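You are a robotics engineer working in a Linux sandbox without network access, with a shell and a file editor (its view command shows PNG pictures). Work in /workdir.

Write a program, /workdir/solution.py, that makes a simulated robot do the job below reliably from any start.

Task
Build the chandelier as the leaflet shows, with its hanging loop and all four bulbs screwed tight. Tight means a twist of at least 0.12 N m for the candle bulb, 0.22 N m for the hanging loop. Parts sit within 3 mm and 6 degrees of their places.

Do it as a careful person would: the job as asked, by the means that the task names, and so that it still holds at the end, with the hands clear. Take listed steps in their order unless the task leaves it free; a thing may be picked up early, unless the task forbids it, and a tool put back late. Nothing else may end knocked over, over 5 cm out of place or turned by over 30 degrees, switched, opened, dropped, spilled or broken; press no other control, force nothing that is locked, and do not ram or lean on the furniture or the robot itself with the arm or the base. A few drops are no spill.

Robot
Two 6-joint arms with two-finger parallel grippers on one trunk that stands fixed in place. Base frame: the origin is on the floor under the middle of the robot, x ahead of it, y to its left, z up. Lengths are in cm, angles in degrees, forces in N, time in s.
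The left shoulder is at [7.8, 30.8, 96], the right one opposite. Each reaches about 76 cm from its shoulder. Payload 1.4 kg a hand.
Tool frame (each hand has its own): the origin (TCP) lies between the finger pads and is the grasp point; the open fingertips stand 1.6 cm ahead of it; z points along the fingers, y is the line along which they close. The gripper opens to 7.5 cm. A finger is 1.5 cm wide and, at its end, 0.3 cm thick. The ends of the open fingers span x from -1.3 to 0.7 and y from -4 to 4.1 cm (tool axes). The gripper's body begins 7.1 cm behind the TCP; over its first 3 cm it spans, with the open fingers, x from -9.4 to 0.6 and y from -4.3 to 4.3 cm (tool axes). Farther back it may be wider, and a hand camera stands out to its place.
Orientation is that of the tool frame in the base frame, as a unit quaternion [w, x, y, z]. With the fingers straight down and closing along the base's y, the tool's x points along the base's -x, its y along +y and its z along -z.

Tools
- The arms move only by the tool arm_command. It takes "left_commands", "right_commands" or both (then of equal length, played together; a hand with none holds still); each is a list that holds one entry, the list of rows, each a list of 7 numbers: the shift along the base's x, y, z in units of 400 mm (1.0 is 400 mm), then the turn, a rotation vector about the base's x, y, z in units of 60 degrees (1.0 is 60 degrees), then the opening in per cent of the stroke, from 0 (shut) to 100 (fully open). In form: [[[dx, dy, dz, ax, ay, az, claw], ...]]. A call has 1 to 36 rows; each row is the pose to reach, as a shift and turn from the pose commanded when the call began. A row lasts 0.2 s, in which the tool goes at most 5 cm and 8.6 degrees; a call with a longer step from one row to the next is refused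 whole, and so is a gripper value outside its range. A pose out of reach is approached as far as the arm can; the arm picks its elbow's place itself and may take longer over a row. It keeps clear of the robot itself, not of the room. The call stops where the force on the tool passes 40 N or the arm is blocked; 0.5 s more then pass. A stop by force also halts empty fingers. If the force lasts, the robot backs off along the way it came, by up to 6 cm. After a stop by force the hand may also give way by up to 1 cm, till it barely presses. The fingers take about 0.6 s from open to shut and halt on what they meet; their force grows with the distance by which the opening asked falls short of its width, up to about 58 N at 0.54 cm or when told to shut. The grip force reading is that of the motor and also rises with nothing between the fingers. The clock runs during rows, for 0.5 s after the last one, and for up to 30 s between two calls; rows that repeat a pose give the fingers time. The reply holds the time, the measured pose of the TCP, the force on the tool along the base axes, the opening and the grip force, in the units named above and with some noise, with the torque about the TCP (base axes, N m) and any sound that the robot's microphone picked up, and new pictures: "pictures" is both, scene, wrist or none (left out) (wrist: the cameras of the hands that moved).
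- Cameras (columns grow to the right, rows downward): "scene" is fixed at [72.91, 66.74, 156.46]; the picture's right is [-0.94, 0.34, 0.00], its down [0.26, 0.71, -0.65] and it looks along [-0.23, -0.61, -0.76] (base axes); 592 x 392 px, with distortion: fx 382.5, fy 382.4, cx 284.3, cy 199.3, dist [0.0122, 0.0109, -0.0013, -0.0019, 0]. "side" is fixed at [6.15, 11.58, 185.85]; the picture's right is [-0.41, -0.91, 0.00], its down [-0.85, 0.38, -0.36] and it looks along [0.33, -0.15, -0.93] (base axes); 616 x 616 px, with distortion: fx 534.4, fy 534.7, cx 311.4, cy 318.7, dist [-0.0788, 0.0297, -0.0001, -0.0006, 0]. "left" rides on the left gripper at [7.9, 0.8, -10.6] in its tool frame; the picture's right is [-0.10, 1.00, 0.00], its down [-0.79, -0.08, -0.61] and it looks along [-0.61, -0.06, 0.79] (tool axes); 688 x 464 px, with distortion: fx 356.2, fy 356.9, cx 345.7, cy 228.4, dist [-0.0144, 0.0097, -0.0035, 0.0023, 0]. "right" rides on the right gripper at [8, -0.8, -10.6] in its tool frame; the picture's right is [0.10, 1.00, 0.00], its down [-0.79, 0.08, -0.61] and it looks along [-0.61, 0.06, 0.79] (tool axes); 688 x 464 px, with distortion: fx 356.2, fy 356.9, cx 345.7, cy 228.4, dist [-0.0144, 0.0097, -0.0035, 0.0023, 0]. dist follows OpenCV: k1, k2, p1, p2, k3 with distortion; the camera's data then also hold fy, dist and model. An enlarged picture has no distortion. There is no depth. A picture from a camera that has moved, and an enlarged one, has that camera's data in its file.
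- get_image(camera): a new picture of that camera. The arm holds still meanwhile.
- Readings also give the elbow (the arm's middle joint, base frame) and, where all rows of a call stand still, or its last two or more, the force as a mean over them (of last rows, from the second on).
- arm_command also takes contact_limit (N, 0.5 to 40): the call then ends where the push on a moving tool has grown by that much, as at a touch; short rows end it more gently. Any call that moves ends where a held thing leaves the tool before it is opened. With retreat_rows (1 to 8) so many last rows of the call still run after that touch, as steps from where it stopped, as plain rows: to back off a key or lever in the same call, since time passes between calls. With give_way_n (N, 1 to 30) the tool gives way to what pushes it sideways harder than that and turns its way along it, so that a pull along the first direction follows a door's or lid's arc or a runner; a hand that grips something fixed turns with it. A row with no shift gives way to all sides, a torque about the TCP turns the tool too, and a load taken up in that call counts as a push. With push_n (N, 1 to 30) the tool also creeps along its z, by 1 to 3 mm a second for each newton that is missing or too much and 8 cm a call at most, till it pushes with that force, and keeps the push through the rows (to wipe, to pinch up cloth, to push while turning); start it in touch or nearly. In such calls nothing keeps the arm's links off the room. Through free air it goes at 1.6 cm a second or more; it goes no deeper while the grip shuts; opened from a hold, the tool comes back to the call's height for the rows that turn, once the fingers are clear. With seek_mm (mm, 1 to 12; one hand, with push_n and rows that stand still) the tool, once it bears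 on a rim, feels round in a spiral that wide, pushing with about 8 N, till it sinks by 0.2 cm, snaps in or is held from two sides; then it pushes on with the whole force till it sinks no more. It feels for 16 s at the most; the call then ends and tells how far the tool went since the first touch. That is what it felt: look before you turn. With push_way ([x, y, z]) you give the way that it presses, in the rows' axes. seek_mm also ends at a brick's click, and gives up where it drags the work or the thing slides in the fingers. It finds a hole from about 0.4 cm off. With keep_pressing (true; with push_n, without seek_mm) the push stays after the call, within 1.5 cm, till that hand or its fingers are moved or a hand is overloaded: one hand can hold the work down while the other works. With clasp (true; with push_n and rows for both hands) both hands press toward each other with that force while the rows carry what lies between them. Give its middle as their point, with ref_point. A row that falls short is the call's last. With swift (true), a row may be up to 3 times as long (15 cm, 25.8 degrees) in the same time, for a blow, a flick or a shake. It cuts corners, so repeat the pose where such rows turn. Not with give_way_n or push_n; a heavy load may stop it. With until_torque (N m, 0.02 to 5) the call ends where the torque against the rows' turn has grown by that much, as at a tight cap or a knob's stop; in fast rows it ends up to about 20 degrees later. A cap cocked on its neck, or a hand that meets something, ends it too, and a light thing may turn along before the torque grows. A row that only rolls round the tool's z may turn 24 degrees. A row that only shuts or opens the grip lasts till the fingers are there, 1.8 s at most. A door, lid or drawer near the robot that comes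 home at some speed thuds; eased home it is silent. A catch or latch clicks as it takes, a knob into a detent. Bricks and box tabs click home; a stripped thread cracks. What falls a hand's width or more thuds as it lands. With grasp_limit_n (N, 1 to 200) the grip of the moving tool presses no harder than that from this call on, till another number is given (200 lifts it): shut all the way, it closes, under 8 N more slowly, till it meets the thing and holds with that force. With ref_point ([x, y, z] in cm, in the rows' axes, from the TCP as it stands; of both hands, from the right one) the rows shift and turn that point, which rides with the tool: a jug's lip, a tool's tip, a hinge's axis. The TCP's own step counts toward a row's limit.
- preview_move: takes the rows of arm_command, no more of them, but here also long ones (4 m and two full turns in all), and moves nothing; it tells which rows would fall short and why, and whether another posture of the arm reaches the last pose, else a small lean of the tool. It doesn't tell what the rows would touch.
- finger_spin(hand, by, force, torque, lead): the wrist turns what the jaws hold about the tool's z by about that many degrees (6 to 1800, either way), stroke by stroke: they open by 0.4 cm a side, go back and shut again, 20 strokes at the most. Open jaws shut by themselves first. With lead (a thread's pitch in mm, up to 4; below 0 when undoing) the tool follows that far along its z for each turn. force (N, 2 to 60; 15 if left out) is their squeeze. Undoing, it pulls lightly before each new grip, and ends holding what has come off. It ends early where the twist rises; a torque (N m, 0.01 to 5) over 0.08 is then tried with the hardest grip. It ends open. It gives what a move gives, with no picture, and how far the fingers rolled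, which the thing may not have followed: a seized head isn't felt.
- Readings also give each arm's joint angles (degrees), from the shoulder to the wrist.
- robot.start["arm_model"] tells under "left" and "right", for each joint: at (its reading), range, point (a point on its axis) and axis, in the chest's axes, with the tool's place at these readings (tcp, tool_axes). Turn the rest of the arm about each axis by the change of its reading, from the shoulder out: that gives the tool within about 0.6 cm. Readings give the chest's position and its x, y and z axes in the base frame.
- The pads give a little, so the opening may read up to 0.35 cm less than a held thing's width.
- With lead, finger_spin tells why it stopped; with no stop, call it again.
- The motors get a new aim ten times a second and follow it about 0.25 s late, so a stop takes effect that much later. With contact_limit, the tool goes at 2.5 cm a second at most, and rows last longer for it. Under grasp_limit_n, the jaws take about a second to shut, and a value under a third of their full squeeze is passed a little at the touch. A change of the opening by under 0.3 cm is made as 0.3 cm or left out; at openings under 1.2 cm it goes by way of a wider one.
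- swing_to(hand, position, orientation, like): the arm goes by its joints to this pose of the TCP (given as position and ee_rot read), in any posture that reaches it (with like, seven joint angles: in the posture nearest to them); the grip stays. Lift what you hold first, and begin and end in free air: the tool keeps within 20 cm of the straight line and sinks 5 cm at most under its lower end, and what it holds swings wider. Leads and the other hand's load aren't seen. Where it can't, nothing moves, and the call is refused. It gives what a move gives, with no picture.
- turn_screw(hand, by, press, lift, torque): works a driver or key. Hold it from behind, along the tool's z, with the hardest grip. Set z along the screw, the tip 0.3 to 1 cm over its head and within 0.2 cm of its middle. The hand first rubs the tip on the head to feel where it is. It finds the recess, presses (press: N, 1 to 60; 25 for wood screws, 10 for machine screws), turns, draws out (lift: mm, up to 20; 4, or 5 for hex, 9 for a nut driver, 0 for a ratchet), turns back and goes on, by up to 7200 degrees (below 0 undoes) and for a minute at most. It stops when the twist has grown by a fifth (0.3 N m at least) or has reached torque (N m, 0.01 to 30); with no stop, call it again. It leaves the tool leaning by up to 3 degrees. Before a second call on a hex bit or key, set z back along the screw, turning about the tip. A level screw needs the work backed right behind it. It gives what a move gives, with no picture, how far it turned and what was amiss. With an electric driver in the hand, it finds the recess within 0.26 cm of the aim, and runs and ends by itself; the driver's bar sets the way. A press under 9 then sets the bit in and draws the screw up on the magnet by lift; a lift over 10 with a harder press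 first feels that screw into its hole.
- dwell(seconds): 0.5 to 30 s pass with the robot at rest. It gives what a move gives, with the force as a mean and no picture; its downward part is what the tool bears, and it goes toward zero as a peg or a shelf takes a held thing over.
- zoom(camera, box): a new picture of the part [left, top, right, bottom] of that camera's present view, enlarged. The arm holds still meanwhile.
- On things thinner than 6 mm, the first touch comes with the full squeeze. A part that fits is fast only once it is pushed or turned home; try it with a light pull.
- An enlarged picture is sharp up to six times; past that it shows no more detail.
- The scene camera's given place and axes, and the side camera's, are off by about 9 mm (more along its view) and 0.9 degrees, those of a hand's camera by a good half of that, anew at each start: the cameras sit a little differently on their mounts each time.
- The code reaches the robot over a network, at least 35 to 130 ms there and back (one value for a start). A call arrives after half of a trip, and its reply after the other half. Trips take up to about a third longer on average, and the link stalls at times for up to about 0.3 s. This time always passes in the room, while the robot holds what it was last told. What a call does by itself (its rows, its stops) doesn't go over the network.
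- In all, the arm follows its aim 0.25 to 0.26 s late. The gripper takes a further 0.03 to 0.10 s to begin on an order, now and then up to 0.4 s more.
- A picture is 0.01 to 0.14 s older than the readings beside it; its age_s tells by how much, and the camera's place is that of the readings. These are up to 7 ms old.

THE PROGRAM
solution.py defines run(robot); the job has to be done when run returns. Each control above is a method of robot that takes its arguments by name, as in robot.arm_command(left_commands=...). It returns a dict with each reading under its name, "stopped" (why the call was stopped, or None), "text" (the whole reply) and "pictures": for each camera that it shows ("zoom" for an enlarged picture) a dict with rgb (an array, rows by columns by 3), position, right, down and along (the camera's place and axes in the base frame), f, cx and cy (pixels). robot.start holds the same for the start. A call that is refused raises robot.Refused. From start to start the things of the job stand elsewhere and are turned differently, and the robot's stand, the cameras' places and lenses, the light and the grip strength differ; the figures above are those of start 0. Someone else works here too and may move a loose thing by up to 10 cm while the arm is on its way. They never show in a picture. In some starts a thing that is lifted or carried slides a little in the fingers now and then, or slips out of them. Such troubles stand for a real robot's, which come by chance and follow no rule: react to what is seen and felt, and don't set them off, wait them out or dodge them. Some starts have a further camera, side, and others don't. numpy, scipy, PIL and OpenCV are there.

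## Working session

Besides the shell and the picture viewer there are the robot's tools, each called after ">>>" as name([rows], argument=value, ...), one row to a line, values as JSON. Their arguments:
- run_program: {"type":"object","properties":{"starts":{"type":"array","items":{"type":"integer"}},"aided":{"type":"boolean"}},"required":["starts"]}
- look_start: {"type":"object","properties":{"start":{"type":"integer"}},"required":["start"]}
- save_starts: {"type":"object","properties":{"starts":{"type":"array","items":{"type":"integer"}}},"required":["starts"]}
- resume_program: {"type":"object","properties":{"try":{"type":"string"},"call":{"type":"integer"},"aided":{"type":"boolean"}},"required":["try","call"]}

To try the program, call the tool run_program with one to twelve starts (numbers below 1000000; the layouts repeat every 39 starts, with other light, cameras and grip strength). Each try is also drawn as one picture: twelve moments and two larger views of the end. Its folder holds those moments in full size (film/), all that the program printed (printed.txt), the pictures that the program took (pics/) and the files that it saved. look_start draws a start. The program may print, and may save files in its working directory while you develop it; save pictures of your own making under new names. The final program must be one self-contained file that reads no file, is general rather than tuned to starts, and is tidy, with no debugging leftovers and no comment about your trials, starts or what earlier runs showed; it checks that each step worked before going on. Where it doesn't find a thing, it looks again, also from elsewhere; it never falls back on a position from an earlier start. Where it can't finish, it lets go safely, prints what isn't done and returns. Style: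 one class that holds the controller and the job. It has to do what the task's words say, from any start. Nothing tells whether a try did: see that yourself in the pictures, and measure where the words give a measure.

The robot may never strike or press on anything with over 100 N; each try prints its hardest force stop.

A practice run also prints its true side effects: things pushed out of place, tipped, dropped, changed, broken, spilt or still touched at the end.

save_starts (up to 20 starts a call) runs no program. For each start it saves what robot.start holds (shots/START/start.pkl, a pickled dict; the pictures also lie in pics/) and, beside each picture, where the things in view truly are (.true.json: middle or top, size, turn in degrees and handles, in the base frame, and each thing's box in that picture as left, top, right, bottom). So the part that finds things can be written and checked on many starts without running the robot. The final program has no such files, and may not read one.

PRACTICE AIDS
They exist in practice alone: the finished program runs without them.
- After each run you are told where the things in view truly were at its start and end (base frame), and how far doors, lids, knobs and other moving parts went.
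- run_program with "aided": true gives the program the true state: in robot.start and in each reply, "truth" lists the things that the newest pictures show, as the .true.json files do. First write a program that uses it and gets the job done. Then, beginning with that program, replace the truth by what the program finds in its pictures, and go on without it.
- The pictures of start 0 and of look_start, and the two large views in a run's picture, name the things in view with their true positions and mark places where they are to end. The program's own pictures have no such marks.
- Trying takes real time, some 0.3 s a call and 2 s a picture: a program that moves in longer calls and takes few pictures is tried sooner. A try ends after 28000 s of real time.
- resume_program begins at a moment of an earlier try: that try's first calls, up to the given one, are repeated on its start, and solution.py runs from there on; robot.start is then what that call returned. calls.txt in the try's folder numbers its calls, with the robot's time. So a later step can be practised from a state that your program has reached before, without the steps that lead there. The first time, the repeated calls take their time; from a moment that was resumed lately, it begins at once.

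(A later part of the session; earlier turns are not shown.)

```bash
        costs += (np.minimum(room - 1.5, lane_room - 1.2)[:, movable] < 0).sum(1) + slack * (3 + np.linalg.norm(way, axis=1) / 20)
        costs[(edge < 1.3 + 1.5 * slack) | (room[:, ~movable].min(1) < 0.5 + slack) | (lane_room[:, ~movable].min(1) < 0.3)] = np.inf
        fixed = [item for item, loose in zip(around, movable) if not loose]
        best = Record(cost=np.inf)
        for _ in range(12):
            index = costs.argmin()
            if costs[index] >= best.cost:
                break
            site, cost = sites[index], costs[index]
            costs[(np.linalg.norm(way - way[index], axis=1) < 2.5) & (np.abs(wrap(np.r_[1e3, yaw] - np.r_[1e3, yaw][index], 90)) < 16) & (slack == slack[index])] = np.inf
            built = self.built(site)
            for place in (place for step in self.steps for place in step if np.isfinite(cost)):
                frame = self.seat_pose(place, site)
                if place.kind is ARM:
                    seats = self.seat_costs(list(SIDE)[rack_hand], place, frame, fixed + built[:1])[0]
                    cost += 0.2 * (seats + grasps_of(ARM).costs).min()
                elif place.twist:
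                    standing = [item for item in built + fixed if length(item.frame[:3, 3] - frame[:3, 3]) > 0.1]
                    cost += 0.2 * self.choose_strokes(place.kind, frame, standing).cost
            slide = self.choose_slide(site) if index and np.isfinite(cost) else None
            if cost < best.cost and (not slide or np.isfinite(slide.cost)):
                best = Record(cost=cost, frame=site, stays=not index, lane=lane[index])
        return best
E
cat > src/k_skills.py <<'E'
    # ------------------------------------------------------------ handling

    def close_on(self, plan):
        """Go to a thing, see that it is still there, and close the fingers on it."""
        hand, item, arm = plan.hand, plan.item, self.arms[plan.hand]
        before = item.frame
        self.travel(hand, raised(before @ plan.grasp, hover_over(item)), plan.opening)
        if not self.sight_loose(hand, item):
            raise Setback(f"the {item.kind.name} is not where it was")
        if is_round(item.kind, item.frame):
            item.frame = pose(item.frame[:3, 3], before[:3, :3])
        change = gap(item.frame @ plan.grasp, before @ plan.grasp)
        if length(change[:3]) > 1.2 or length(change[3:]) > 8:
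            raise Setback(f"the {item.kind.name} has moved")
        goal = item.frame @ plan.grasp
        self.glide(hand, raised(goal, 1.5))
        self.glide(hand, goal, 0.5)
        if length(gap(self.tool(hand), goal)[:3]) > 0.25:
            self.glide(hand, goal, 0.5)
        held = inverse(self.tool(hand)) @ item.frame
        if abs(self.grip(hand, 0.0, item.kind.squeeze) - grasps_of(item.kind).width + 0.1) > 0.45:
            self.grip(hand, plan.opening)
            self.rise(hand, hover_over(item))
            raise Setback(f"the fingers have missed the {item.kind.name}")
        arm.item, arm.held = item, pose(-Y * carry(held, item.kind.grips[0][0])[1]) @ held

    def take(self, plan):
        self.close_on(plan)
        height = hover_over(plan.item) + 3.0 * (plan.item.kind is ARM)
        self.rise(plan.hand, height)
        plan.item.holder = None

    def let_go(self, hand):
        """Open the fingers a little and rise clear of the thing."""
        arm = self.arms[hand]
        item, arm.item = arm.item, None
        self.grip(hand, grasps_of(item.kind).width + 1.2)
        self.rise(hand, hover_over(item))

    def set_down(self, plan):
        """Carry the held thing to its goal on the table."""
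        hand, item, arm = plan.hand, plan.item, self.arms[plan.hand]
        self.travel(hand, raised(plan.goal @ plan.grasp, 3.0))
        self.sight_held(hand, self.look(hand))
        goal = self.tool_for(hand, plan.goal)
        self.glide(hand, raised(goal, 0.6))
        self.glide(hand, raised(goal, -0.15), 0.25, force=-0.8 * Z)
        item.frame = plan.goal
        self.let_go(hand)
        item.frame = plan.goal
        self.sight_loose(hand, item)

    def tool_for(self, hand, frame):
        """The tool's pose that puts the held thing at a pose; a round one may be turned about its own axis."""
        arm = self.arms[hand]
        tool = frame @ inverse(arm.held)
        if arm.item.kind is ARM or arm.item.kind.period and not is_upright(frame):
            return tool
        now = self.tool(hand) @ arm.held
        return pose(frame[:3, 3], swing(now[:3, 2], frame[:3, 2]) @ now[:3, :3]) @ inverse(arm.held)

    def slide_hub(self, plan):
        """Slide the hub over the table with the hand taking about half of its weight."""
        hand, arm = plan.hand, self.arms[plan.hand]
        self.close_on(plan)
        goal = plan.goal @ inverse(arm.held)
        self.follow(hand, [self.joints(hand)], 6 * Z, 0.6)
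        pull = 6 * Z + 2 * unit(gap(goal, self.tool(hand))[:3] * (1, 1, 0))
        for _ in range(3):
            self.glide(hand, goal, 1.0, force=pull, stride=1.2)
            miss = gap(goal, self.tool(hand))[:3] * (1, 1, 0)
            if length(miss) < 0.7:
                break
            pull = 6 * Z + pull * (1, 1, 0) * 0.6 + np.minimum(1.5 * length(miss), 3) * unit(miss)
        self.follow(hand, [self.joints(hand)], NO_FORCE, 0.6)
        self.hub.frame = pose(np.r_[self.hub.frame[:2, 3], TABLE], turn(Z * heading(self.hub.frame[:3, 0])))
        frame = self.hub.frame
        arm.item = None
        self.grip(hand, 4.0)
        self.rise(hand, 6.0)
        self.hub.frame = frame
        self.sight_loose(hand, self.hub)

    def aim_at(self, hand, place):
        """Look at the held part and its seat together. Returns the seat's pose as this hand sees it."""
        item, base = self.arms[hand].item, self.base_of(place)
        mouth = self.seat_pose(place)[:3, 3] + (place.mouth + TENON_FOOT * (place.kind is ARM)) * Z
        view = self.look(hand, (mouth + middle_of(item)) / 2, 6.5 if place.kind is ARM else 5.0)
        self.sight_held(hand, view)
        frame = self.sight_base(view, base, mouth)
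        if frame is None:
            raise Setback(f"the seat of the {item.kind.name} is not where it was")
        return pose((frame @ place.frame)[:3, 3], turn(Z * heading(frame[:3, 0])) @ place.frame[:3, :3])

    def feel_in(self, hand, mouth, sunk):
        """Set the held part on the mouth of its seat and sweep it lightly through the middle till it sinks in."""
        arm, push, rims = self.arms[hand], 0.6, []
        self.glide(hand, self.tool_for(hand, raised(mouth, -0.25)), 0.15, force=-1.0 * Z)
        for attempt in range(14):
            here = arm.item.frame[:3, 3] - mouth[:3, 3]
            if here[2] < min(-sunk, np.median(rims or [0]) - 0.25):
                return True
            rims.append(here[2])
            middle = np.r_[self.random.normal(0, 0.02 + 0.012 * attempt, 2), 0]
            way = unit(middle - here * (1, 1, 0))
            goal = pose(middle + 0.1 * way + (here[2] - 0.25) * Z) @ mouth
            self.follow(hand, self.readings(hand, self.tool_for(hand, goal)[None]), push * way - 1.0 * Z, 0.15)
            gone = (arm.item.frame[:3, 3] - goal[:3, 3]) @ way
            push = float(np.clip(push - 2.0 * gone, 0.0, 3.0))
        return False

    def insert(self, plan):
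        """Bring the held part to its seat and let it go there."""
        hand, place, arm = plan.hand, plan.seat, self.arms[plan.hand]
        turned = pose(axes=turn(Z * plan.yaw))
        self.travel(hand, raised(self.seat_pose(place) @ turned @ plan.grasp, place.mouth + HOVER))
        for _ in range(4):
            frame = self.aim_at(hand, place)
            ready = self.tool_for(hand, raised(frame, place.mouth + 0.8))
            change = gap(ready, self.tool(hand))
            self.glide(hand, ready, 0.6)
            if length(change[:2]) > 0.6 or length(change[3:]) > 3:
                frame = self.aim_at(hand, place)
            if self.feel_in(hand, raised(frame, place.mouth), 0.35):
                break
            self.glide(hand, self.tool_for(hand, raised(frame, place.mouth + HOVER)), 0.6)
        else:
            raise Setback(f"the {place.kind.name} does not go onto its seat")
        if not place.twist:
            frame = pose(np.r_[arm.item.frame[:2, 3], frame[2, 3]], frame[:3, :3])
            self.glide(hand, self.tool_for(hand, raised(frame, plan.drop)), 0.6, force=-0.5 * Z)
        self.follow(hand, [self.joints(hand)], -0.5 * Z, 0.3)
        item, spin = arm.item, heading(arm.item.frame[:3, 0])
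        self.let_go(hand)
        item.frame = raised(self.seat_pose(place), place.drops[0] * bool(place.twist))
        item.frame = item.frame if place.kind is ARM else pose(item.frame[:3, 3], turn(Z * spin))
        item.seat, place.part = place, item

    def height_of(self, view, item):
        """How far above its seat a view shows a part; None if it does not show it there."""
        place, base = item.seat, self.base_of(item.seat)
        item.seat = None
        frame = self.sight_base(view, base, middle_of(item))
        item.seat = place
        if frame is None:
            return None
        seated = pose((frame @ place.frame)[:3, 3], item.frame[:3, :3])
        starts = [raised(seated, lift) for lift in np.arange(0, min(place.mouth, 5.0), 0.5)]
        spread = (0.06, 0.06, 0.5, 1.0, 1.0, 2.0 if place.kind is ARM else 15.0)
        found, rating, share = best_fit([view], item.shape, starts, spread, FINE, item, pivot=np.zeros(3))
        if rating < 0.3 or share < 0.15:
            return None
        axes = turn(Z * heading(found[:3, 0]))
        item.frame = pose(self.seat_pose(place)[:3, 3] + found[:3, 3] - seated[:3, 3], axes)
        return found[2, 3] - seated[2, 3]

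    def twist(self, hand):
        """The torque (N m) with which the wrist's last joint is held back in a clockwise turn."""
        axes = self.read(hand)[:3, :3]
        force, torque = np.array(self.state[hand + "_force"]), np.array(self.state[hand + "_torque"])
        return float((torque + np.cross(axes @ HAND / 100, force)) @ -axes[:, 2])

    def screw(self, item):
        """Turn a part that stands on its thread, stroke by stroke, till it is tight."""
        place, (point, ahead, _) = item.seat, item.kind.grips[0]
        plan = self.choose_strokes(item.kind, item.frame, self.others(item))
        if np.isinf(plan.cost):
            raise Setback(f"no hand can turn the {item.kind.name}")
        hand, arm = plan.hand, self.arms[plan.hand]

        def tools(first, last, sink=0.0):
            yaws = np.linspace(first, last, int(abs(last - first) / 6.5) + 2)
            axes = aim(yaws, plan.tilt)
            places = carry(item.frame, point) - ahead * axes[..., 2] - np.linspace(0, sink, len(yaws))[:, None] * Z
            return readings_for(hand, poses(places, axes), arm.errors)

        yaw = plan.entry
        self.travel(hand, raised(true_tool(hand, tools(yaw, yaw)[0], arm.errors), 4.5), plan.opening)
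        if self.height_of(self.look(hand), item) is None:
            raise Setback(f"the {item.kind.name} does not stand on its thread")
        self.glide(hand, true_tool(hand, tools(yaw, yaw)[0], arm.errors), 0.8)
        tight, floor = False, self.seat_pose(place)[2, 3]
        for _ in range(int(2200 / (plan.high - plan.low)) + 2):
            start = plan.high
            if item.kind.period:
                askew = wrap(start - heading(item.frame[:3, 0]), 180) % 180
                start -= askew - 20 if 20 < askew < min(160, plan.high - plan.low - 20) else 0
            end = max(plan.low, start - 190) if item.kind.period else plan.low
            self.follow(hand, tools(yaw, start))
            self.grip(hand, 0.0, 12 + 75 * place.twist)
            sink = min((start - end) / 360 * 0.26, max(item.frame[2, 3] - floor, 0))
            self.follow(hand, tools(start, end, sink), -0.8 * Z, until_torque=0.12 + 1.3 * place.twist)
            twist = self.twist(hand) / np.cos(np.radians(plan.tilt))
            yaw = start - (start - heading(-self.tool(hand)[:3, 0] * (1, 1, 0)) + 20) % 360 + 20
            item.frame = raised(spun(item.frame, item.frame[:3, 3], yaw - start), -sink * (start - yaw) / (start - end))
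            self.grip(hand, plan.opening)
            tight = twist > 0.12 + 1.5 * place.twist
            if tight:
                break
        self.follow(hand, tools(yaw, plan.entry))
        self.rise(hand, 5.5)
        return hand, tight
E
cat > src/l_job.py <<'E'
    # ------------------------------------------------------------ the steps

    def set_aside(self, item, places, site, reserved=()):
        plan = self.choose_spot(item, places, site, reserved)
        if np.isinf(plan.cost):
            raise Setback(f"no hand can move the {item.kind.name}")
        self.take(plan)
        self.set_down(plan)

    def in_the_way(self, site, lane):
        """The loose parts that lie where the chandelier is to stand or pass, or that it would put out of reach."""
        whole, found = self.built(site), []
        for step in self.steps[1:]:
            then = self.built(site, step[0].kind)
            for item in (item for item in self.things if item.kind is step[0].kind):
                touches = max(overlap(item, other) for other in then + whole[:5] + lane) > -1.0
                if not touches and length(middle_of(item) - site[:3, 3]) < 28:
                    rest = [other for other in self.others(item) if other is not self.hub and other.kind is not ARM]
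                    costs = [min(self.pick_costs(hand, item, item.frame, rest + more)[0].min() for hand in SIDE) for more in ([], then)]
                    touches = costs[1] > costs[0] + 3.5
                if touches:
                    found.append((item, step))
        return found

    def make_room(self, site):
        """One move toward a hub that stands at its site with nothing in the way. Returns whether all is ready."""
        count = 0 if site.stays else int(length(site.frame[:3, 3] - self.hub.frame[:3, 3]) / 2) + 2
        lane = [thing(HUB, pose(place)) for place in np.linspace(self.hub.frame[:3, 3], site.frame[:3, 3], count)[1:]]
        blocking = self.in_the_way(site.frame, lane)
        if blocking:
            costs = [min(self.pick_costs(hand, item, item.frame, self.others(item))[0].min() for hand in SIDE) for item, _ in blocking]
            self.set_aside(*blocking[int(np.argmin(costs))], site.frame, lane)
        elif not site.stays:
            self.slide_hub(self.choose_slide(site.frame))
            vars(site).update(vars(self.choose_site()))
        return site.stays and not blocking

    def mount(self, step):
        """Fit one more part of a step."""
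        plan = self.choose([place for place in step if not place.part])
        if np.isinf(plan.cost):
            self.set_aside(plan.item, [plan.seat], self.hub.frame)
            return
        self.take(plan)
        self.insert(plan)
        hand = plan.hand
        if plan.seat.twist:
            hand, tight = self.screw(plan.item)
            if not tight:
                raise Setback(f"the {plan.item.kind.name} does not get tight")
        height = self.height_of(self.look(hand), plan.item)
        if height is None or abs(height) > 0.25:
            raise Setback(f"the {plan.item.kind.name} does not sit on its seat")

    def recover(self):
        """Free the hands after a setback."""
        for hand, arm in self.arms.items():
            if arm.item:
                raise RuntimeError("holding")

    def build(self):
        if self.hub is None:
            self.survey()
        if not self.steps[0][0].part and not any(place.part for place in self.steps[0]):
            site = self.choose_site()
            for _ in range(16):
                try:
                    if self.make_room(site):
                        break
                except Setback as trouble:
                    print(trouble)
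                    self.recover()
        for step in self.steps:
            for _ in range(len(step) + 5):
                try:
                    if not all(place.part for place in step):
                        self.mount(step)
                except Setback as trouble:
                    print(trouble)
                    self.recover()
            if not all(place.part for place in step):
                break
        for hand in SIDE:
            self.park(hand)


def run(robot):
    Builder(robot).build()
E
cat > dev/tail.py <<'E'
# ---- development tail
import pickle,time,os,traceback,functools,sys
np.set_printoptions(precision=2,suppress=True,linewidth=200)
KINDS={k:v for k,v in list(globals().items()) if isinstance(v,Record) and hasattr(v,'rests')}
class Pk(pickle.Pickler):
    def persistent_id(s,o):
        if isinstance(o,Record):
            for k,v in KINDS.items():
                if o is v: return ('k',k)
                if o is v.shape: return ('s',k)
class Un(pickle.Unpickler):
    def persistent_load(s,p): return KINDS[p[1]] if p[0]=='k' else KINDS[p[1]].shape
def dump_state(b,f):
    for a in b.arms.values(): a.lens.rgb=None;a.lens.maps={}
    Pk(open(f,'wb')).dump({k:v for k,v in vars(b).items() if k not in('robot','logf','state','last_view')}|{'state':{k:v for k,v in b.state.items() if k not in('pictures','arm_model','truth')}})
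def overlay(view,things):
    im=view.rgb[:,:,::-1].copy();block_view(view,things)
    for t in things:
        d=outline(view,t.shape,t.frame,t)
        for p in d.pixels: cv2.circle(im,tuple(np.round(p*16).astype(int)),13,(0,255,0),-1,cv2.LINE_AA,4)
    return im
def short(x):
    if isinstance(x,Record):
        if hasattr(x,'rests'): return x.name
        if hasattr(x,'holder'): return f'{x.kind.name.split()[-1]}@{middle_of(x)}'
        if hasattr(x,'mouth'): return f'seat:{x.kind.name.split()[-1]}{x.frame[:2,3]}'
        if hasattr(x,'rgb'): return 'view'
        return '{'+' '.join(f'{k}={short(v)}' for k,v in vars(x).items() if k not in('lane',))+'}'
    if isinstance(x,np.ndarray) and x.shape==(4,4): return f'<{x[:3,3]} tilt {np.degrees(np.arccos(min(1,abs(x[2,2])))):.0f} yaw {heading(x[:3,0]):.0f}>'
    if isinstance(x,(float,np.floating)): return f'{x:.2f}'
    if isinstance(x,(list,tuple)): return '['+', '.join(short(y) for y in x[:4])+(']' if len(x)<5 else '...]')
    return str(x).replace('\n',' ')[:80]
class Dev(Builder):
    n=0;depth=0;last_view=None
    def log(s,*a):
        s.logf.write(f'{s.n:4d} {s.state["t"]:6.1f} '+' '*s.depth+' '.join(str(x) for x in a)+'\n');s.logf.flush()
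    def call(s,control,**k):
        r=super().call(control,**k);s.n+=1
        more=[l for l in r['text'].split('\n') if l.strip() and not l.strip().startswith(('left','right','chest','t:','pictures'))] if control not in('zoom','get_image') else []
        if more or r.get('stopped'): s.log('!',r.get('stopped'),*more)
        return r
    def look(s,*a,**k):
        s.last_view=v=super().look(*a,**k);v.n=s.n;return v
    def follow(s,hand,path,force=None,*a,**k):
        try: return super().follow(hand,path,force,*a,**k)
        finally:
            arm=s.arms[hand];e=gap(s.read(hand),links(hand,np.array(path)[-1])[3])
            s.log('.',hand[0],len(path),s.tool(hand)[:3,3],'miss',e,'' if force is None else f'F{force}',np.array(s.state[hand+'_force']).round(0),f'op {s.state[hand+"_opening"]}',*(['tip',arm.item.frame[:3,3]-getattr(s,'mouth',np.zeros(3))] if arm.item else []))
    def feel_in(s,hand,mouth,*a):
        s.mouth=mouth[:3,3];return super().feel_in(hand,mouth,*a)
def wrap_(name,save=False,pic=False,args=True):
    inner=getattr(Dev,name)
    def f(s,*a,**k):
        if save: dump_state(s,f'state_{s.n:04d}_{name}.pkl')
        t0=time.process_time();s.log(name,*[short(x) for x in a if args]);s.depth+=1;held={h:x.held for h,x in s.arms.items()};r='EXC'
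        try:
            r=inner(s,*a,**k);return r
        except Setback as e: r='SETBACK '+str(e);raise
        finally:
            s.depth-=1;dt=time.process_time()-t0;extra=[]
            if name=='sight_held': extra=[gap(s.arms[a[0]].held,held[a[0]])]
            if name=='sight_loose': extra=[short(a[1]),round(a[1].rating,2)]
            if r is not None or extra: s.log('->',name,short(r),*extra,f'cpu {dt:.1f}' if dt>0.5 else '')
            if pic and s.last_view is not None: cv2.imwrite(f'v{s.last_view.n:04d}_{name}.jpg',overlay(s.last_view,s.things))
    setattr(Dev,name,f)
_best_fit=best_fit;CUR=[None]
def best_fit(views,shape,frames,*a,**k):
    r=_best_fit(views,shape,frames,*a,**k)
    if CUR[0] and sys._getframe(1).f_code.co_name not in('polish','discover'): CUR[0].log('fit',sys._getframe(1).f_code.co_name,f'{r[1]:.2f} share {r[2]:.2f}',gap(r[0],frames[0]))
    return r
for _n in('survey','mount','make_room','screw','inspect'):
    if hasattr(Dev,_n): wrap_(_n,save=True,args=_n!='mount')
for _n in('choose','choose_spot','choose_strokes','choose_slide','choose_site','in_the_way','take','insert','set_down','slide_hub','feel_in','recover','comb','find_chandelier','twist','grip','sight_held'):
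    if hasattr(Dev,_n): wrap_(_n,args=_n in('comb',))
for _n in('sight_loose','aim_at','height_of'): wrap_(_n,pic=True,args=False)
def run(robot):
    b=Dev(robot);b.logf=open('log.txt','w');CUR[0]=b
    if os.path.exists('/workdir/dev/resume.txt') and robot.start['t']>1:
        st=Un(open(open('/workdir/dev/resume.txt').read().strip(),'rb')).load();st.pop('state');vars(b).update(st);b.depth=0
    try: b.build()
    except BaseException: b.log(traceback.format_exc());traceback.print_exc(limit=-2)
    dump_state(b,'state_end.pkl');print('calls',b.n,'cpu',round(time.process_time()),'seated',sum(bool(p.part) for st in b.steps for p in st))
E
cat > dev/build.py <<'E'
import glob,sys
def source(): return ''.join(open(f).read().rstrip('\n')+'\n\n\n' for f in sorted(glob.glob('/workdir/src/*.py'))).replace('\n\n\n    ','\n\n    ').rstrip('\n')+'\n'
def devsource(): return source()+'\n\n'+open('/workdir/dev/tail.py').read()
if __name__=='__main__':
    s=source() if sys.argv[1:]==['final'] else devsource()+'\n'.join(sys.argv[1:])+'\n'
    compile(s,'solution.py','exec');open('/workdir/solution.py','w').write(s)
E
python dev/build.py; python -c "
import pickle
s=pickle.load(open('shots/0/start.pkl','rb'));print(s.keys(), s['pictures']['left'].keys())"
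```

```text
dict_keys(['stopped', 'text', 't', 'left_position', 'left_ee_rot', 'left_force', 'left_torque', 'left_opening', 'left_grasp_force', 'left_joint angles', 'left_elbow', 'right_position', 'right_ee_rot', 'right_force', 'right_torque', 'right_opening', 'right_grasp_force', 'right_joint angles', 'right_elbow', 'chest position', 'chest axes', 'pictures', 'arm_model']) dict_keys(['position', 'right', 'down', 'along', 'f', 'cx', 'cy', 'fy', 'dist', 'model', 'age_s', 'rgb'])
```

```bash
cd /workdir; ls; wc -l src/*.py dev/*.py; ls runs | tail -5; cat src/a_geom.py src/b_shape.py
```

```text
dev
pics
runs
shots
solution.py
src
src_old
start0
    84 src/a_geom.py
   183 src/b_shape.py
   215 src/c_see.py
   124 src/d_arm.py
   158 src/e_parts.py
   265 src/f_map.py
   112 src/g_room.py
   152 src/h_control.py
   174 src/i_look.py
   208 src/j_plan.py
   202 src/k_skills.py
    88 src/l_job.py
   130 dev/base.py
     6 dev/build.py
    49 dev/cal1.py
    32 dev/cal2.py
    43 dev/cal3.py
    24 dev/cal4.py
    27 dev/e1.py
    23 dev/e10.py
    18 dev/e11.py
    18 dev/e12.py
    31 dev/e13.py
    20 dev/e14.py
    33 dev/e2.py
    54 dev/e3.py
    15 dev/e4.py
    27 dev/e5.py
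    11 dev/e6.py
    27 dev/e7.py
    20 dev/e8.py
    18 dev/e9.py
    23 dev/fr1.py
    22 dev/h1.py
     8 dev/h2.py
    52 dev/h3.py
    28 dev/k1.py
    17 dev/k2.py
    26 dev/kin0.py
    29 dev/lag1.py
     5 dev/lag2.py
    19 dev/lag3.py
    66 dev/lib.py
    64 dev/meas1.py
    18 dev/mont.py
    46 dev/sd1.py
    37 dev/shapes0.py
    16 dev/t1.py
    10 dev/t2.py
    16 dev/t3.py
     4 dev/t4.py
    37 dev/t5.py
    10 dev/t6.py
    17 dev/t7.py
     6 dev/t8.py
    82 dev/tail.py
    76 dev/v1.py
    23 dev/v2.py
    31 dev/v3.py
    23 dev/v4.py
    19 dev/vis.py
  3421 total
020_start3
020_start7
020_start8
020_start9
021_start0
import itertools
from types import SimpleNamespace as Record

import cv2
import numpy as np
from scipy.optimize import linear_sum_assignment
from scipy.sparse.csgraph import dijkstra
from scipy.spatial import ConvexHull
from scipy.spatial.transform import Rotation

# ---------------------------------------------------------------- poses

X, Y, Z = np.eye(3)
DOWN = np.diag([-1.0, 1.0, -1.0])


def turn(vector):
    """Rotation matrix of a rotation vector in degrees."""
    return cv2.Rodrigues(np.radians(np.asarray(vector, float)))[0]


def turn_of(matrix):
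    """Rotation vector in degrees of a rotation matrix."""
    return np.degrees(Rotation.from_matrix(matrix[:3, :3]).as_rotvec())


def pose(place=(0, 0, 0), axes=None):
    result = np.eye(4)
    result[:3, 3] = place
    if axes is not None:
        result[:3, :3] = axes
    return result


def inverse(frame):
    return pose(-frame[:3, :3].T @ frame[:3, 3], frame[:3, :3].T)


def carry(frame, points):
    return np.asarray(points, float) @ frame[:3, :3].T + frame[:3, 3]


def nudge(frame, step):
    """Shift a frame by step[:3] and turn it about its own origin by step[3:], both in outer axes."""
    return pose(frame[:3, 3] + step[:3], turn(step[3:]) @ frame[:3, :3])


def raised(frames, height):
    return pose(height * Z) @ frames


def spun(frame, point, angle):
    """A frame turned about the vertical through a point."""
    return pose(point, turn(Z * angle)) @ pose(-np.asarray(point)) @ frame


def gap(frame, reference):
    """The step that nudges the reference onto the frame."""
    return np.r_[frame[:3, 3] - reference[:3, 3], turn_of(frame[:3, :3] @ reference[:3, :3].T)]


def length(vector):
    return float(np.linalg.norm(vector))


def unit(vectors):
    vectors = np.asarray(vectors, float)
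    return vectors / np.maximum(np.linalg.norm(vectors, axis=-1, keepdims=True), 1e-12)


def heading(vector):
    return float(np.degrees(np.arctan2(vector[1], vector[0])))


def wrap(angle, period=360.0):
    return (angle + period / 2) % period - period / 2


def swing(start, end):
    """The least rotation that takes one direction to another."""
    axis = np.cross(start, end)
    return turn(unit(axis) * np.degrees(np.arctan2(length(axis), np.dot(start, end))))


# ---------------------------------------------------------------- shapes

CELL = 0.025
FIELD_CELL, FIELD_REACH = 0.1, 9.0


def ring(radius, z, count=None):
    """Edge samples of a circle about z: point, tangent, way out of the material, and bluntness.

    A blunt edge shows only where it is part of the outline."""
    count = count or int(np.clip(radius * 20, 12, 84))
    angle = np.arange(count) * 2 * np.pi / count
    out = np.c_[np.cos(angle), np.sin(angle), np.zeros(count)]
    return np.c_[radius * out + z * Z, np.cross(Z, out), out, np.zeros(count)]


def line(start, end, out, count):
    share = (np.arange(count)[:, None] + 0.7) / (count + 0.4)
    start, end = np.asarray(start, float), np.asarray(end, float)
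    return np.c_[start + share * (end - start), np.tile(np.r_[unit(end - start), out, 0], (count, 1))]


def placed(edges, frame):
    axes = frame[:3, :3].T
    return np.c_[carry(frame, edges[:, :3]), edges[:, 3:6] @ axes, edges[:, 6:9] @ axes, edges[:, 9]]


def distance_field(profile):
    """Signed distances from a profile on a grid over (z, r), and the z at which the grid begins."""
    low = profile[:, 1].min() - FIELD_REACH
    z, r = np.mgrid[low:profile[:, 1].max() + FIELD_REACH:FIELD_CELL, 0:profile[:, 0].max() + FIELD_REACH:FIELD_CELL]
    spots = np.stack([r + 1e-6, z + 1e-6], -1)
    distance, inside = np.full(r.shape, FIELD_REACH), np.zeros(r.shape, bool)
    for start, end in zip(profile, np.roll(profile, -1, 0)):
        side, away = end - start, spots - start
        if start[0] + end[0] > 0:
            nearest = np.clip(away @ side / (side @ side), 0, 1)[..., None] * side
            distance = np.minimum(distance, np.linalg.norm(away - nearest, axis=-1))
        if side[1]:
            share = away[..., 1] / side[1]
            inside ^= (share >= 0) & (share < 1) & (away[..., 0] < share * side[0])
    return np.where(inside, -distance, distance).astype(np.float32), low


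def lathe(profile, creases, frame=np.eye(4)):
    """A solid of revolution. Its (r, z) profile runs anticlockwise; creases number its sharp corners."""
    profile = np.array(profile, float)
    sides = np.roll(profile, -1, 0) - profile
    normals = unit(np.c_[sides[:, 1], -sides[:, 0]])
    edges, flanks = [np.zeros((0, 10))], []
    for i, (corner, side, normal) in enumerate(zip(profile, sides, normals)):
        out = unit(normal + normals[i - 1])
        if i in creases or corner[0] > 0.2 and 0.9 < out @ normal < 0.999:
            edge = ring(*corner)
            edge[:, 6:9] = out[0] * edge[:, 6:9] + out[1] * Z
            edge[:, 9] = 0 if i in creases else out @ normal
            edges.append(edge)
        if abs(normal[0]) > 0.2 and corner[0] + side[0] / 2 > 1e-6:
            count = int(np.clip(round(length(side) * 3.5), 1, 24))
            flanks += [np.r_[corner + side * (k + 0.5) / count, normal] for k in range(count)]
    low = profile[:, 1].min() - 2 * CELL
    cells = (profile - [0, low]) / CELL
    mask = np.zeros((int(cells[:, 1].max()) + 4, int(cells[:, 0].max()) + 4), np.uint8)
    cv2.fillPoly(mask, [np.round(cells * 16).astype(np.int32)], 1, shift=4)
    field, field_low = distance_field(profile)
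    skin = [ring(r, z, 24)[:, :3] for corner, side in zip(profile, sides)
            for r, z in corner + side * np.arange(0, 1, 1 / np.ceil(length(side)))[:, None]]
    body = Record(frame=frame, back=inverse(frame), flanks=np.array(flanks), low=low, mask=mask > 0,
                  field=field, field_low=field_low)
    return Record(edges=placed(np.vstack(edges), frame), lathes=[body], hulls=[], skin=carry(frame, np.vstack(skin)))


def hull(corners):
    """A convex solid that hides and bumps, without edges to look for."""
    corners = np.array(corners, float)
    planes = ConvexHull(corners).equations
    planes = planes[np.unique(planes.round(4), axis=0, return_index=True)[1]]
    return Record(edges=np.zeros((0, 10)), lathes=[], hulls=[planes], skin=corners)


def box(low, high, spacing=0.4):
    corners = np.array(list(itertools.product(*zip(low, high))), float)
    signs = np.array(list(itertools.product((-1, 1), repeat=3)))
    edges = []
    for a, b in itertools.combinations(range(8), 2):
        if np.abs(signs[a] - signs[b]).sum() == 2:
            count = int(np.clip(round(length(corners[a] - corners[b]) / spacing), 1, 24))
            edges.append(line(corners[a], corners[b], unit(signs[a] + signs[b]), count))
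    edges = np.vstack(edges)
    return Record(edges=edges, lathes=[], hulls=hull(corners).hulls, skin=np.vstack([corners, edges[:, :3]]))


def marks(*edges, frame=np.eye(4)):
    """Edges drawn on a face: the rim of a pocket or a change of colour."""
    return Record(edges=placed(np.vstack(edges), frame), lathes=[], hulls=[], skin=np.zeros((0, 3)))


def union(*pieces):
    """A shape made of pieces, with a thinned set of points on its skin and a ball that holds it."""
    skin = np.vstack([piece.skin for piece in pieces])
    middle = (skin.min(0) + skin.max(0)) / 2
    skin = skin[np.argsort(-np.linalg.norm(skin - middle, axis=1), kind="stable")]
    skin = skin[np.sort(np.unique(np.round((skin - middle) / 1.1), axis=0, return_index=True)[1])]
    return Record(edges=np.vstack([piece.edges for piece in pieces]),
                  lathes=[body for piece in pieces for body in piece.lathes],
                  hulls=[planes for piece in pieces for planes in piece.hulls],
                  skin=skin, middle=middle, radius=length(skin[0] - middle), aspects={})


def moved(shape, frame):
    back = inverse(frame)
    lathes = [Record(**{**vars(body), "frame": frame @ body.frame, "back": body.back @ back}) for body in shape.lathes]
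    return Record(edges=placed(shape.edges, frame), lathes=lathes, hulls=[planes @ back for planes in shape.hulls],
                  skin=carry(frame, shape.skin))


def distance_to(shape, points):
    """How far points in the shape's frame lie outside it, up to the reach of its fields."""
    result = np.full(len(points), FIELD_REACH)
    for planes in shape.hulls:
        result = np.minimum(result, (points @ planes[:, :3].T + planes[:, 3]).max(1))
    for body in shape.lathes:
        local = carry(body.back, points)
        rows, columns = body.field.shape
        column = np.minimum(np.hypot(local[:, 0], local[:, 1]) / FIELD_CELL + 0.5, columns - 1).astype(int)
        row = np.clip((local[:, 2] - body.field_low) / FIELD_CELL + 0.5, 0, rows - 1).astype(int)
        result = np.minimum(result, body.field[row, column])
    return result


def hides(shape, points, eye):
    """Which points the shape hides from the eye, all in the shape's frame."""
    hidden = np.zeros(len(points), bool)
    for planes in shape.hulls:
        depth = points @ planes[:, :3].T + planes[:, 3]
        rate = (eye - points) @ planes[:, :3].T
        cross = -depth / np.where(np.abs(rate) < 1e-9, 1e-9, rate)
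        hidden |= np.where(rate < 0, cross, 0).max(1).clip(0) < np.where(rate >= 0, cross, 1).min(1).clip(None, 1)
    for body in shape.lathes:
        start = carry(body.back, points)
        way = unit(carry(body.back, eye) - start)
        radius, height = body.mask.shape[1] * CELL, body.mask.shape[0] * CELL
        flat = np.maximum((way[:, :2] ** 2).sum(1), 1e-9)
        nearest = -(start[:, :2] * way[:, :2]).sum(1) / flat
        inside = radius ** 2 - ((start[:, :2] + nearest[:, None] * way[:, :2]) ** 2).sum(1)
        half = np.sqrt(np.maximum(inside, 0) / flat)
        slope = np.where(np.abs(way[:, 2]) < 1e-9, 1e-9, way[:, 2])
        ends = np.sort((body.low + np.array([0, height]) - start[:, 2:]) / slope[:, None], 1)
        enter = np.maximum(np.maximum(nearest - half, ends[:, 0]), 0)
        leave = np.minimum(nearest + half, ends[:, 1])
        some = np.flatnonzero((leave > enter) & ~hidden)
        along = enter[some, None] + (leave - enter)[some, None] * np.linspace(0.01, 0.99, 40)
        probe = start[some, None] + along[..., None] * way[some, None]
        column = np.minimum(np.hypot(probe[..., 0], probe[..., 1]) / CELL + 0.5, body.mask.shape[1] - 1).astype(int)
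        row = np.clip((probe[..., 2] - body.low) / CELL + 0.5, 0, body.mask.shape[0] - 1).astype(int)
        hidden[some] = body.mask[row, column].any(1)
    return hidden


def contour(shape, eye):
    """Points on the shape's edges and outline, the normals of their planes of sight, and which are seen."""
    edges = shape.edges
    points, outs = [edges[:, :3]], [edges[:, 6:9]]
    normals = [unit(np.cross(edges[:, 3:6], edges[:, :3] - eye))]
    valid = [np.abs((normals[0] * outs[0]).sum(1)) >= edges[:, 9]]
    for body in shape.lathes:
        local = carry(body.back, eye)
        r, z, nr, nz = body.flanks.T
        cosine = (nr * r - nz * (local[2] - z)) / (nr * max(length(local[:2]), 1e-6))
        for sign in (1, -1):
            angle = np.arctan2(local[1], local[0]) + sign * np.arccos(np.clip(cosine, -1, 1))
            c, s = np.cos(angle), np.sin(angle)
            normal = np.c_[nr * c, nr * s, nz] @ body.frame[:3, :3].T
            points.append(carry(body.frame, np.c_[r * c, r * s, z]))
            normals.append(normal)
            outs.append(normal)
            valid.append(np.abs(cosine) < 0.98)
    points, normals, outs, valid = map(np.concatenate, (points, normals, outs, valid))
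    normals *= np.where((normals * outs).sum(1) < 0, -1, 1)[:, None]
    valid[valid] = ~hides(shape, (points + 0.05 * outs)[valid], eye)
    return points, normals, valid
```

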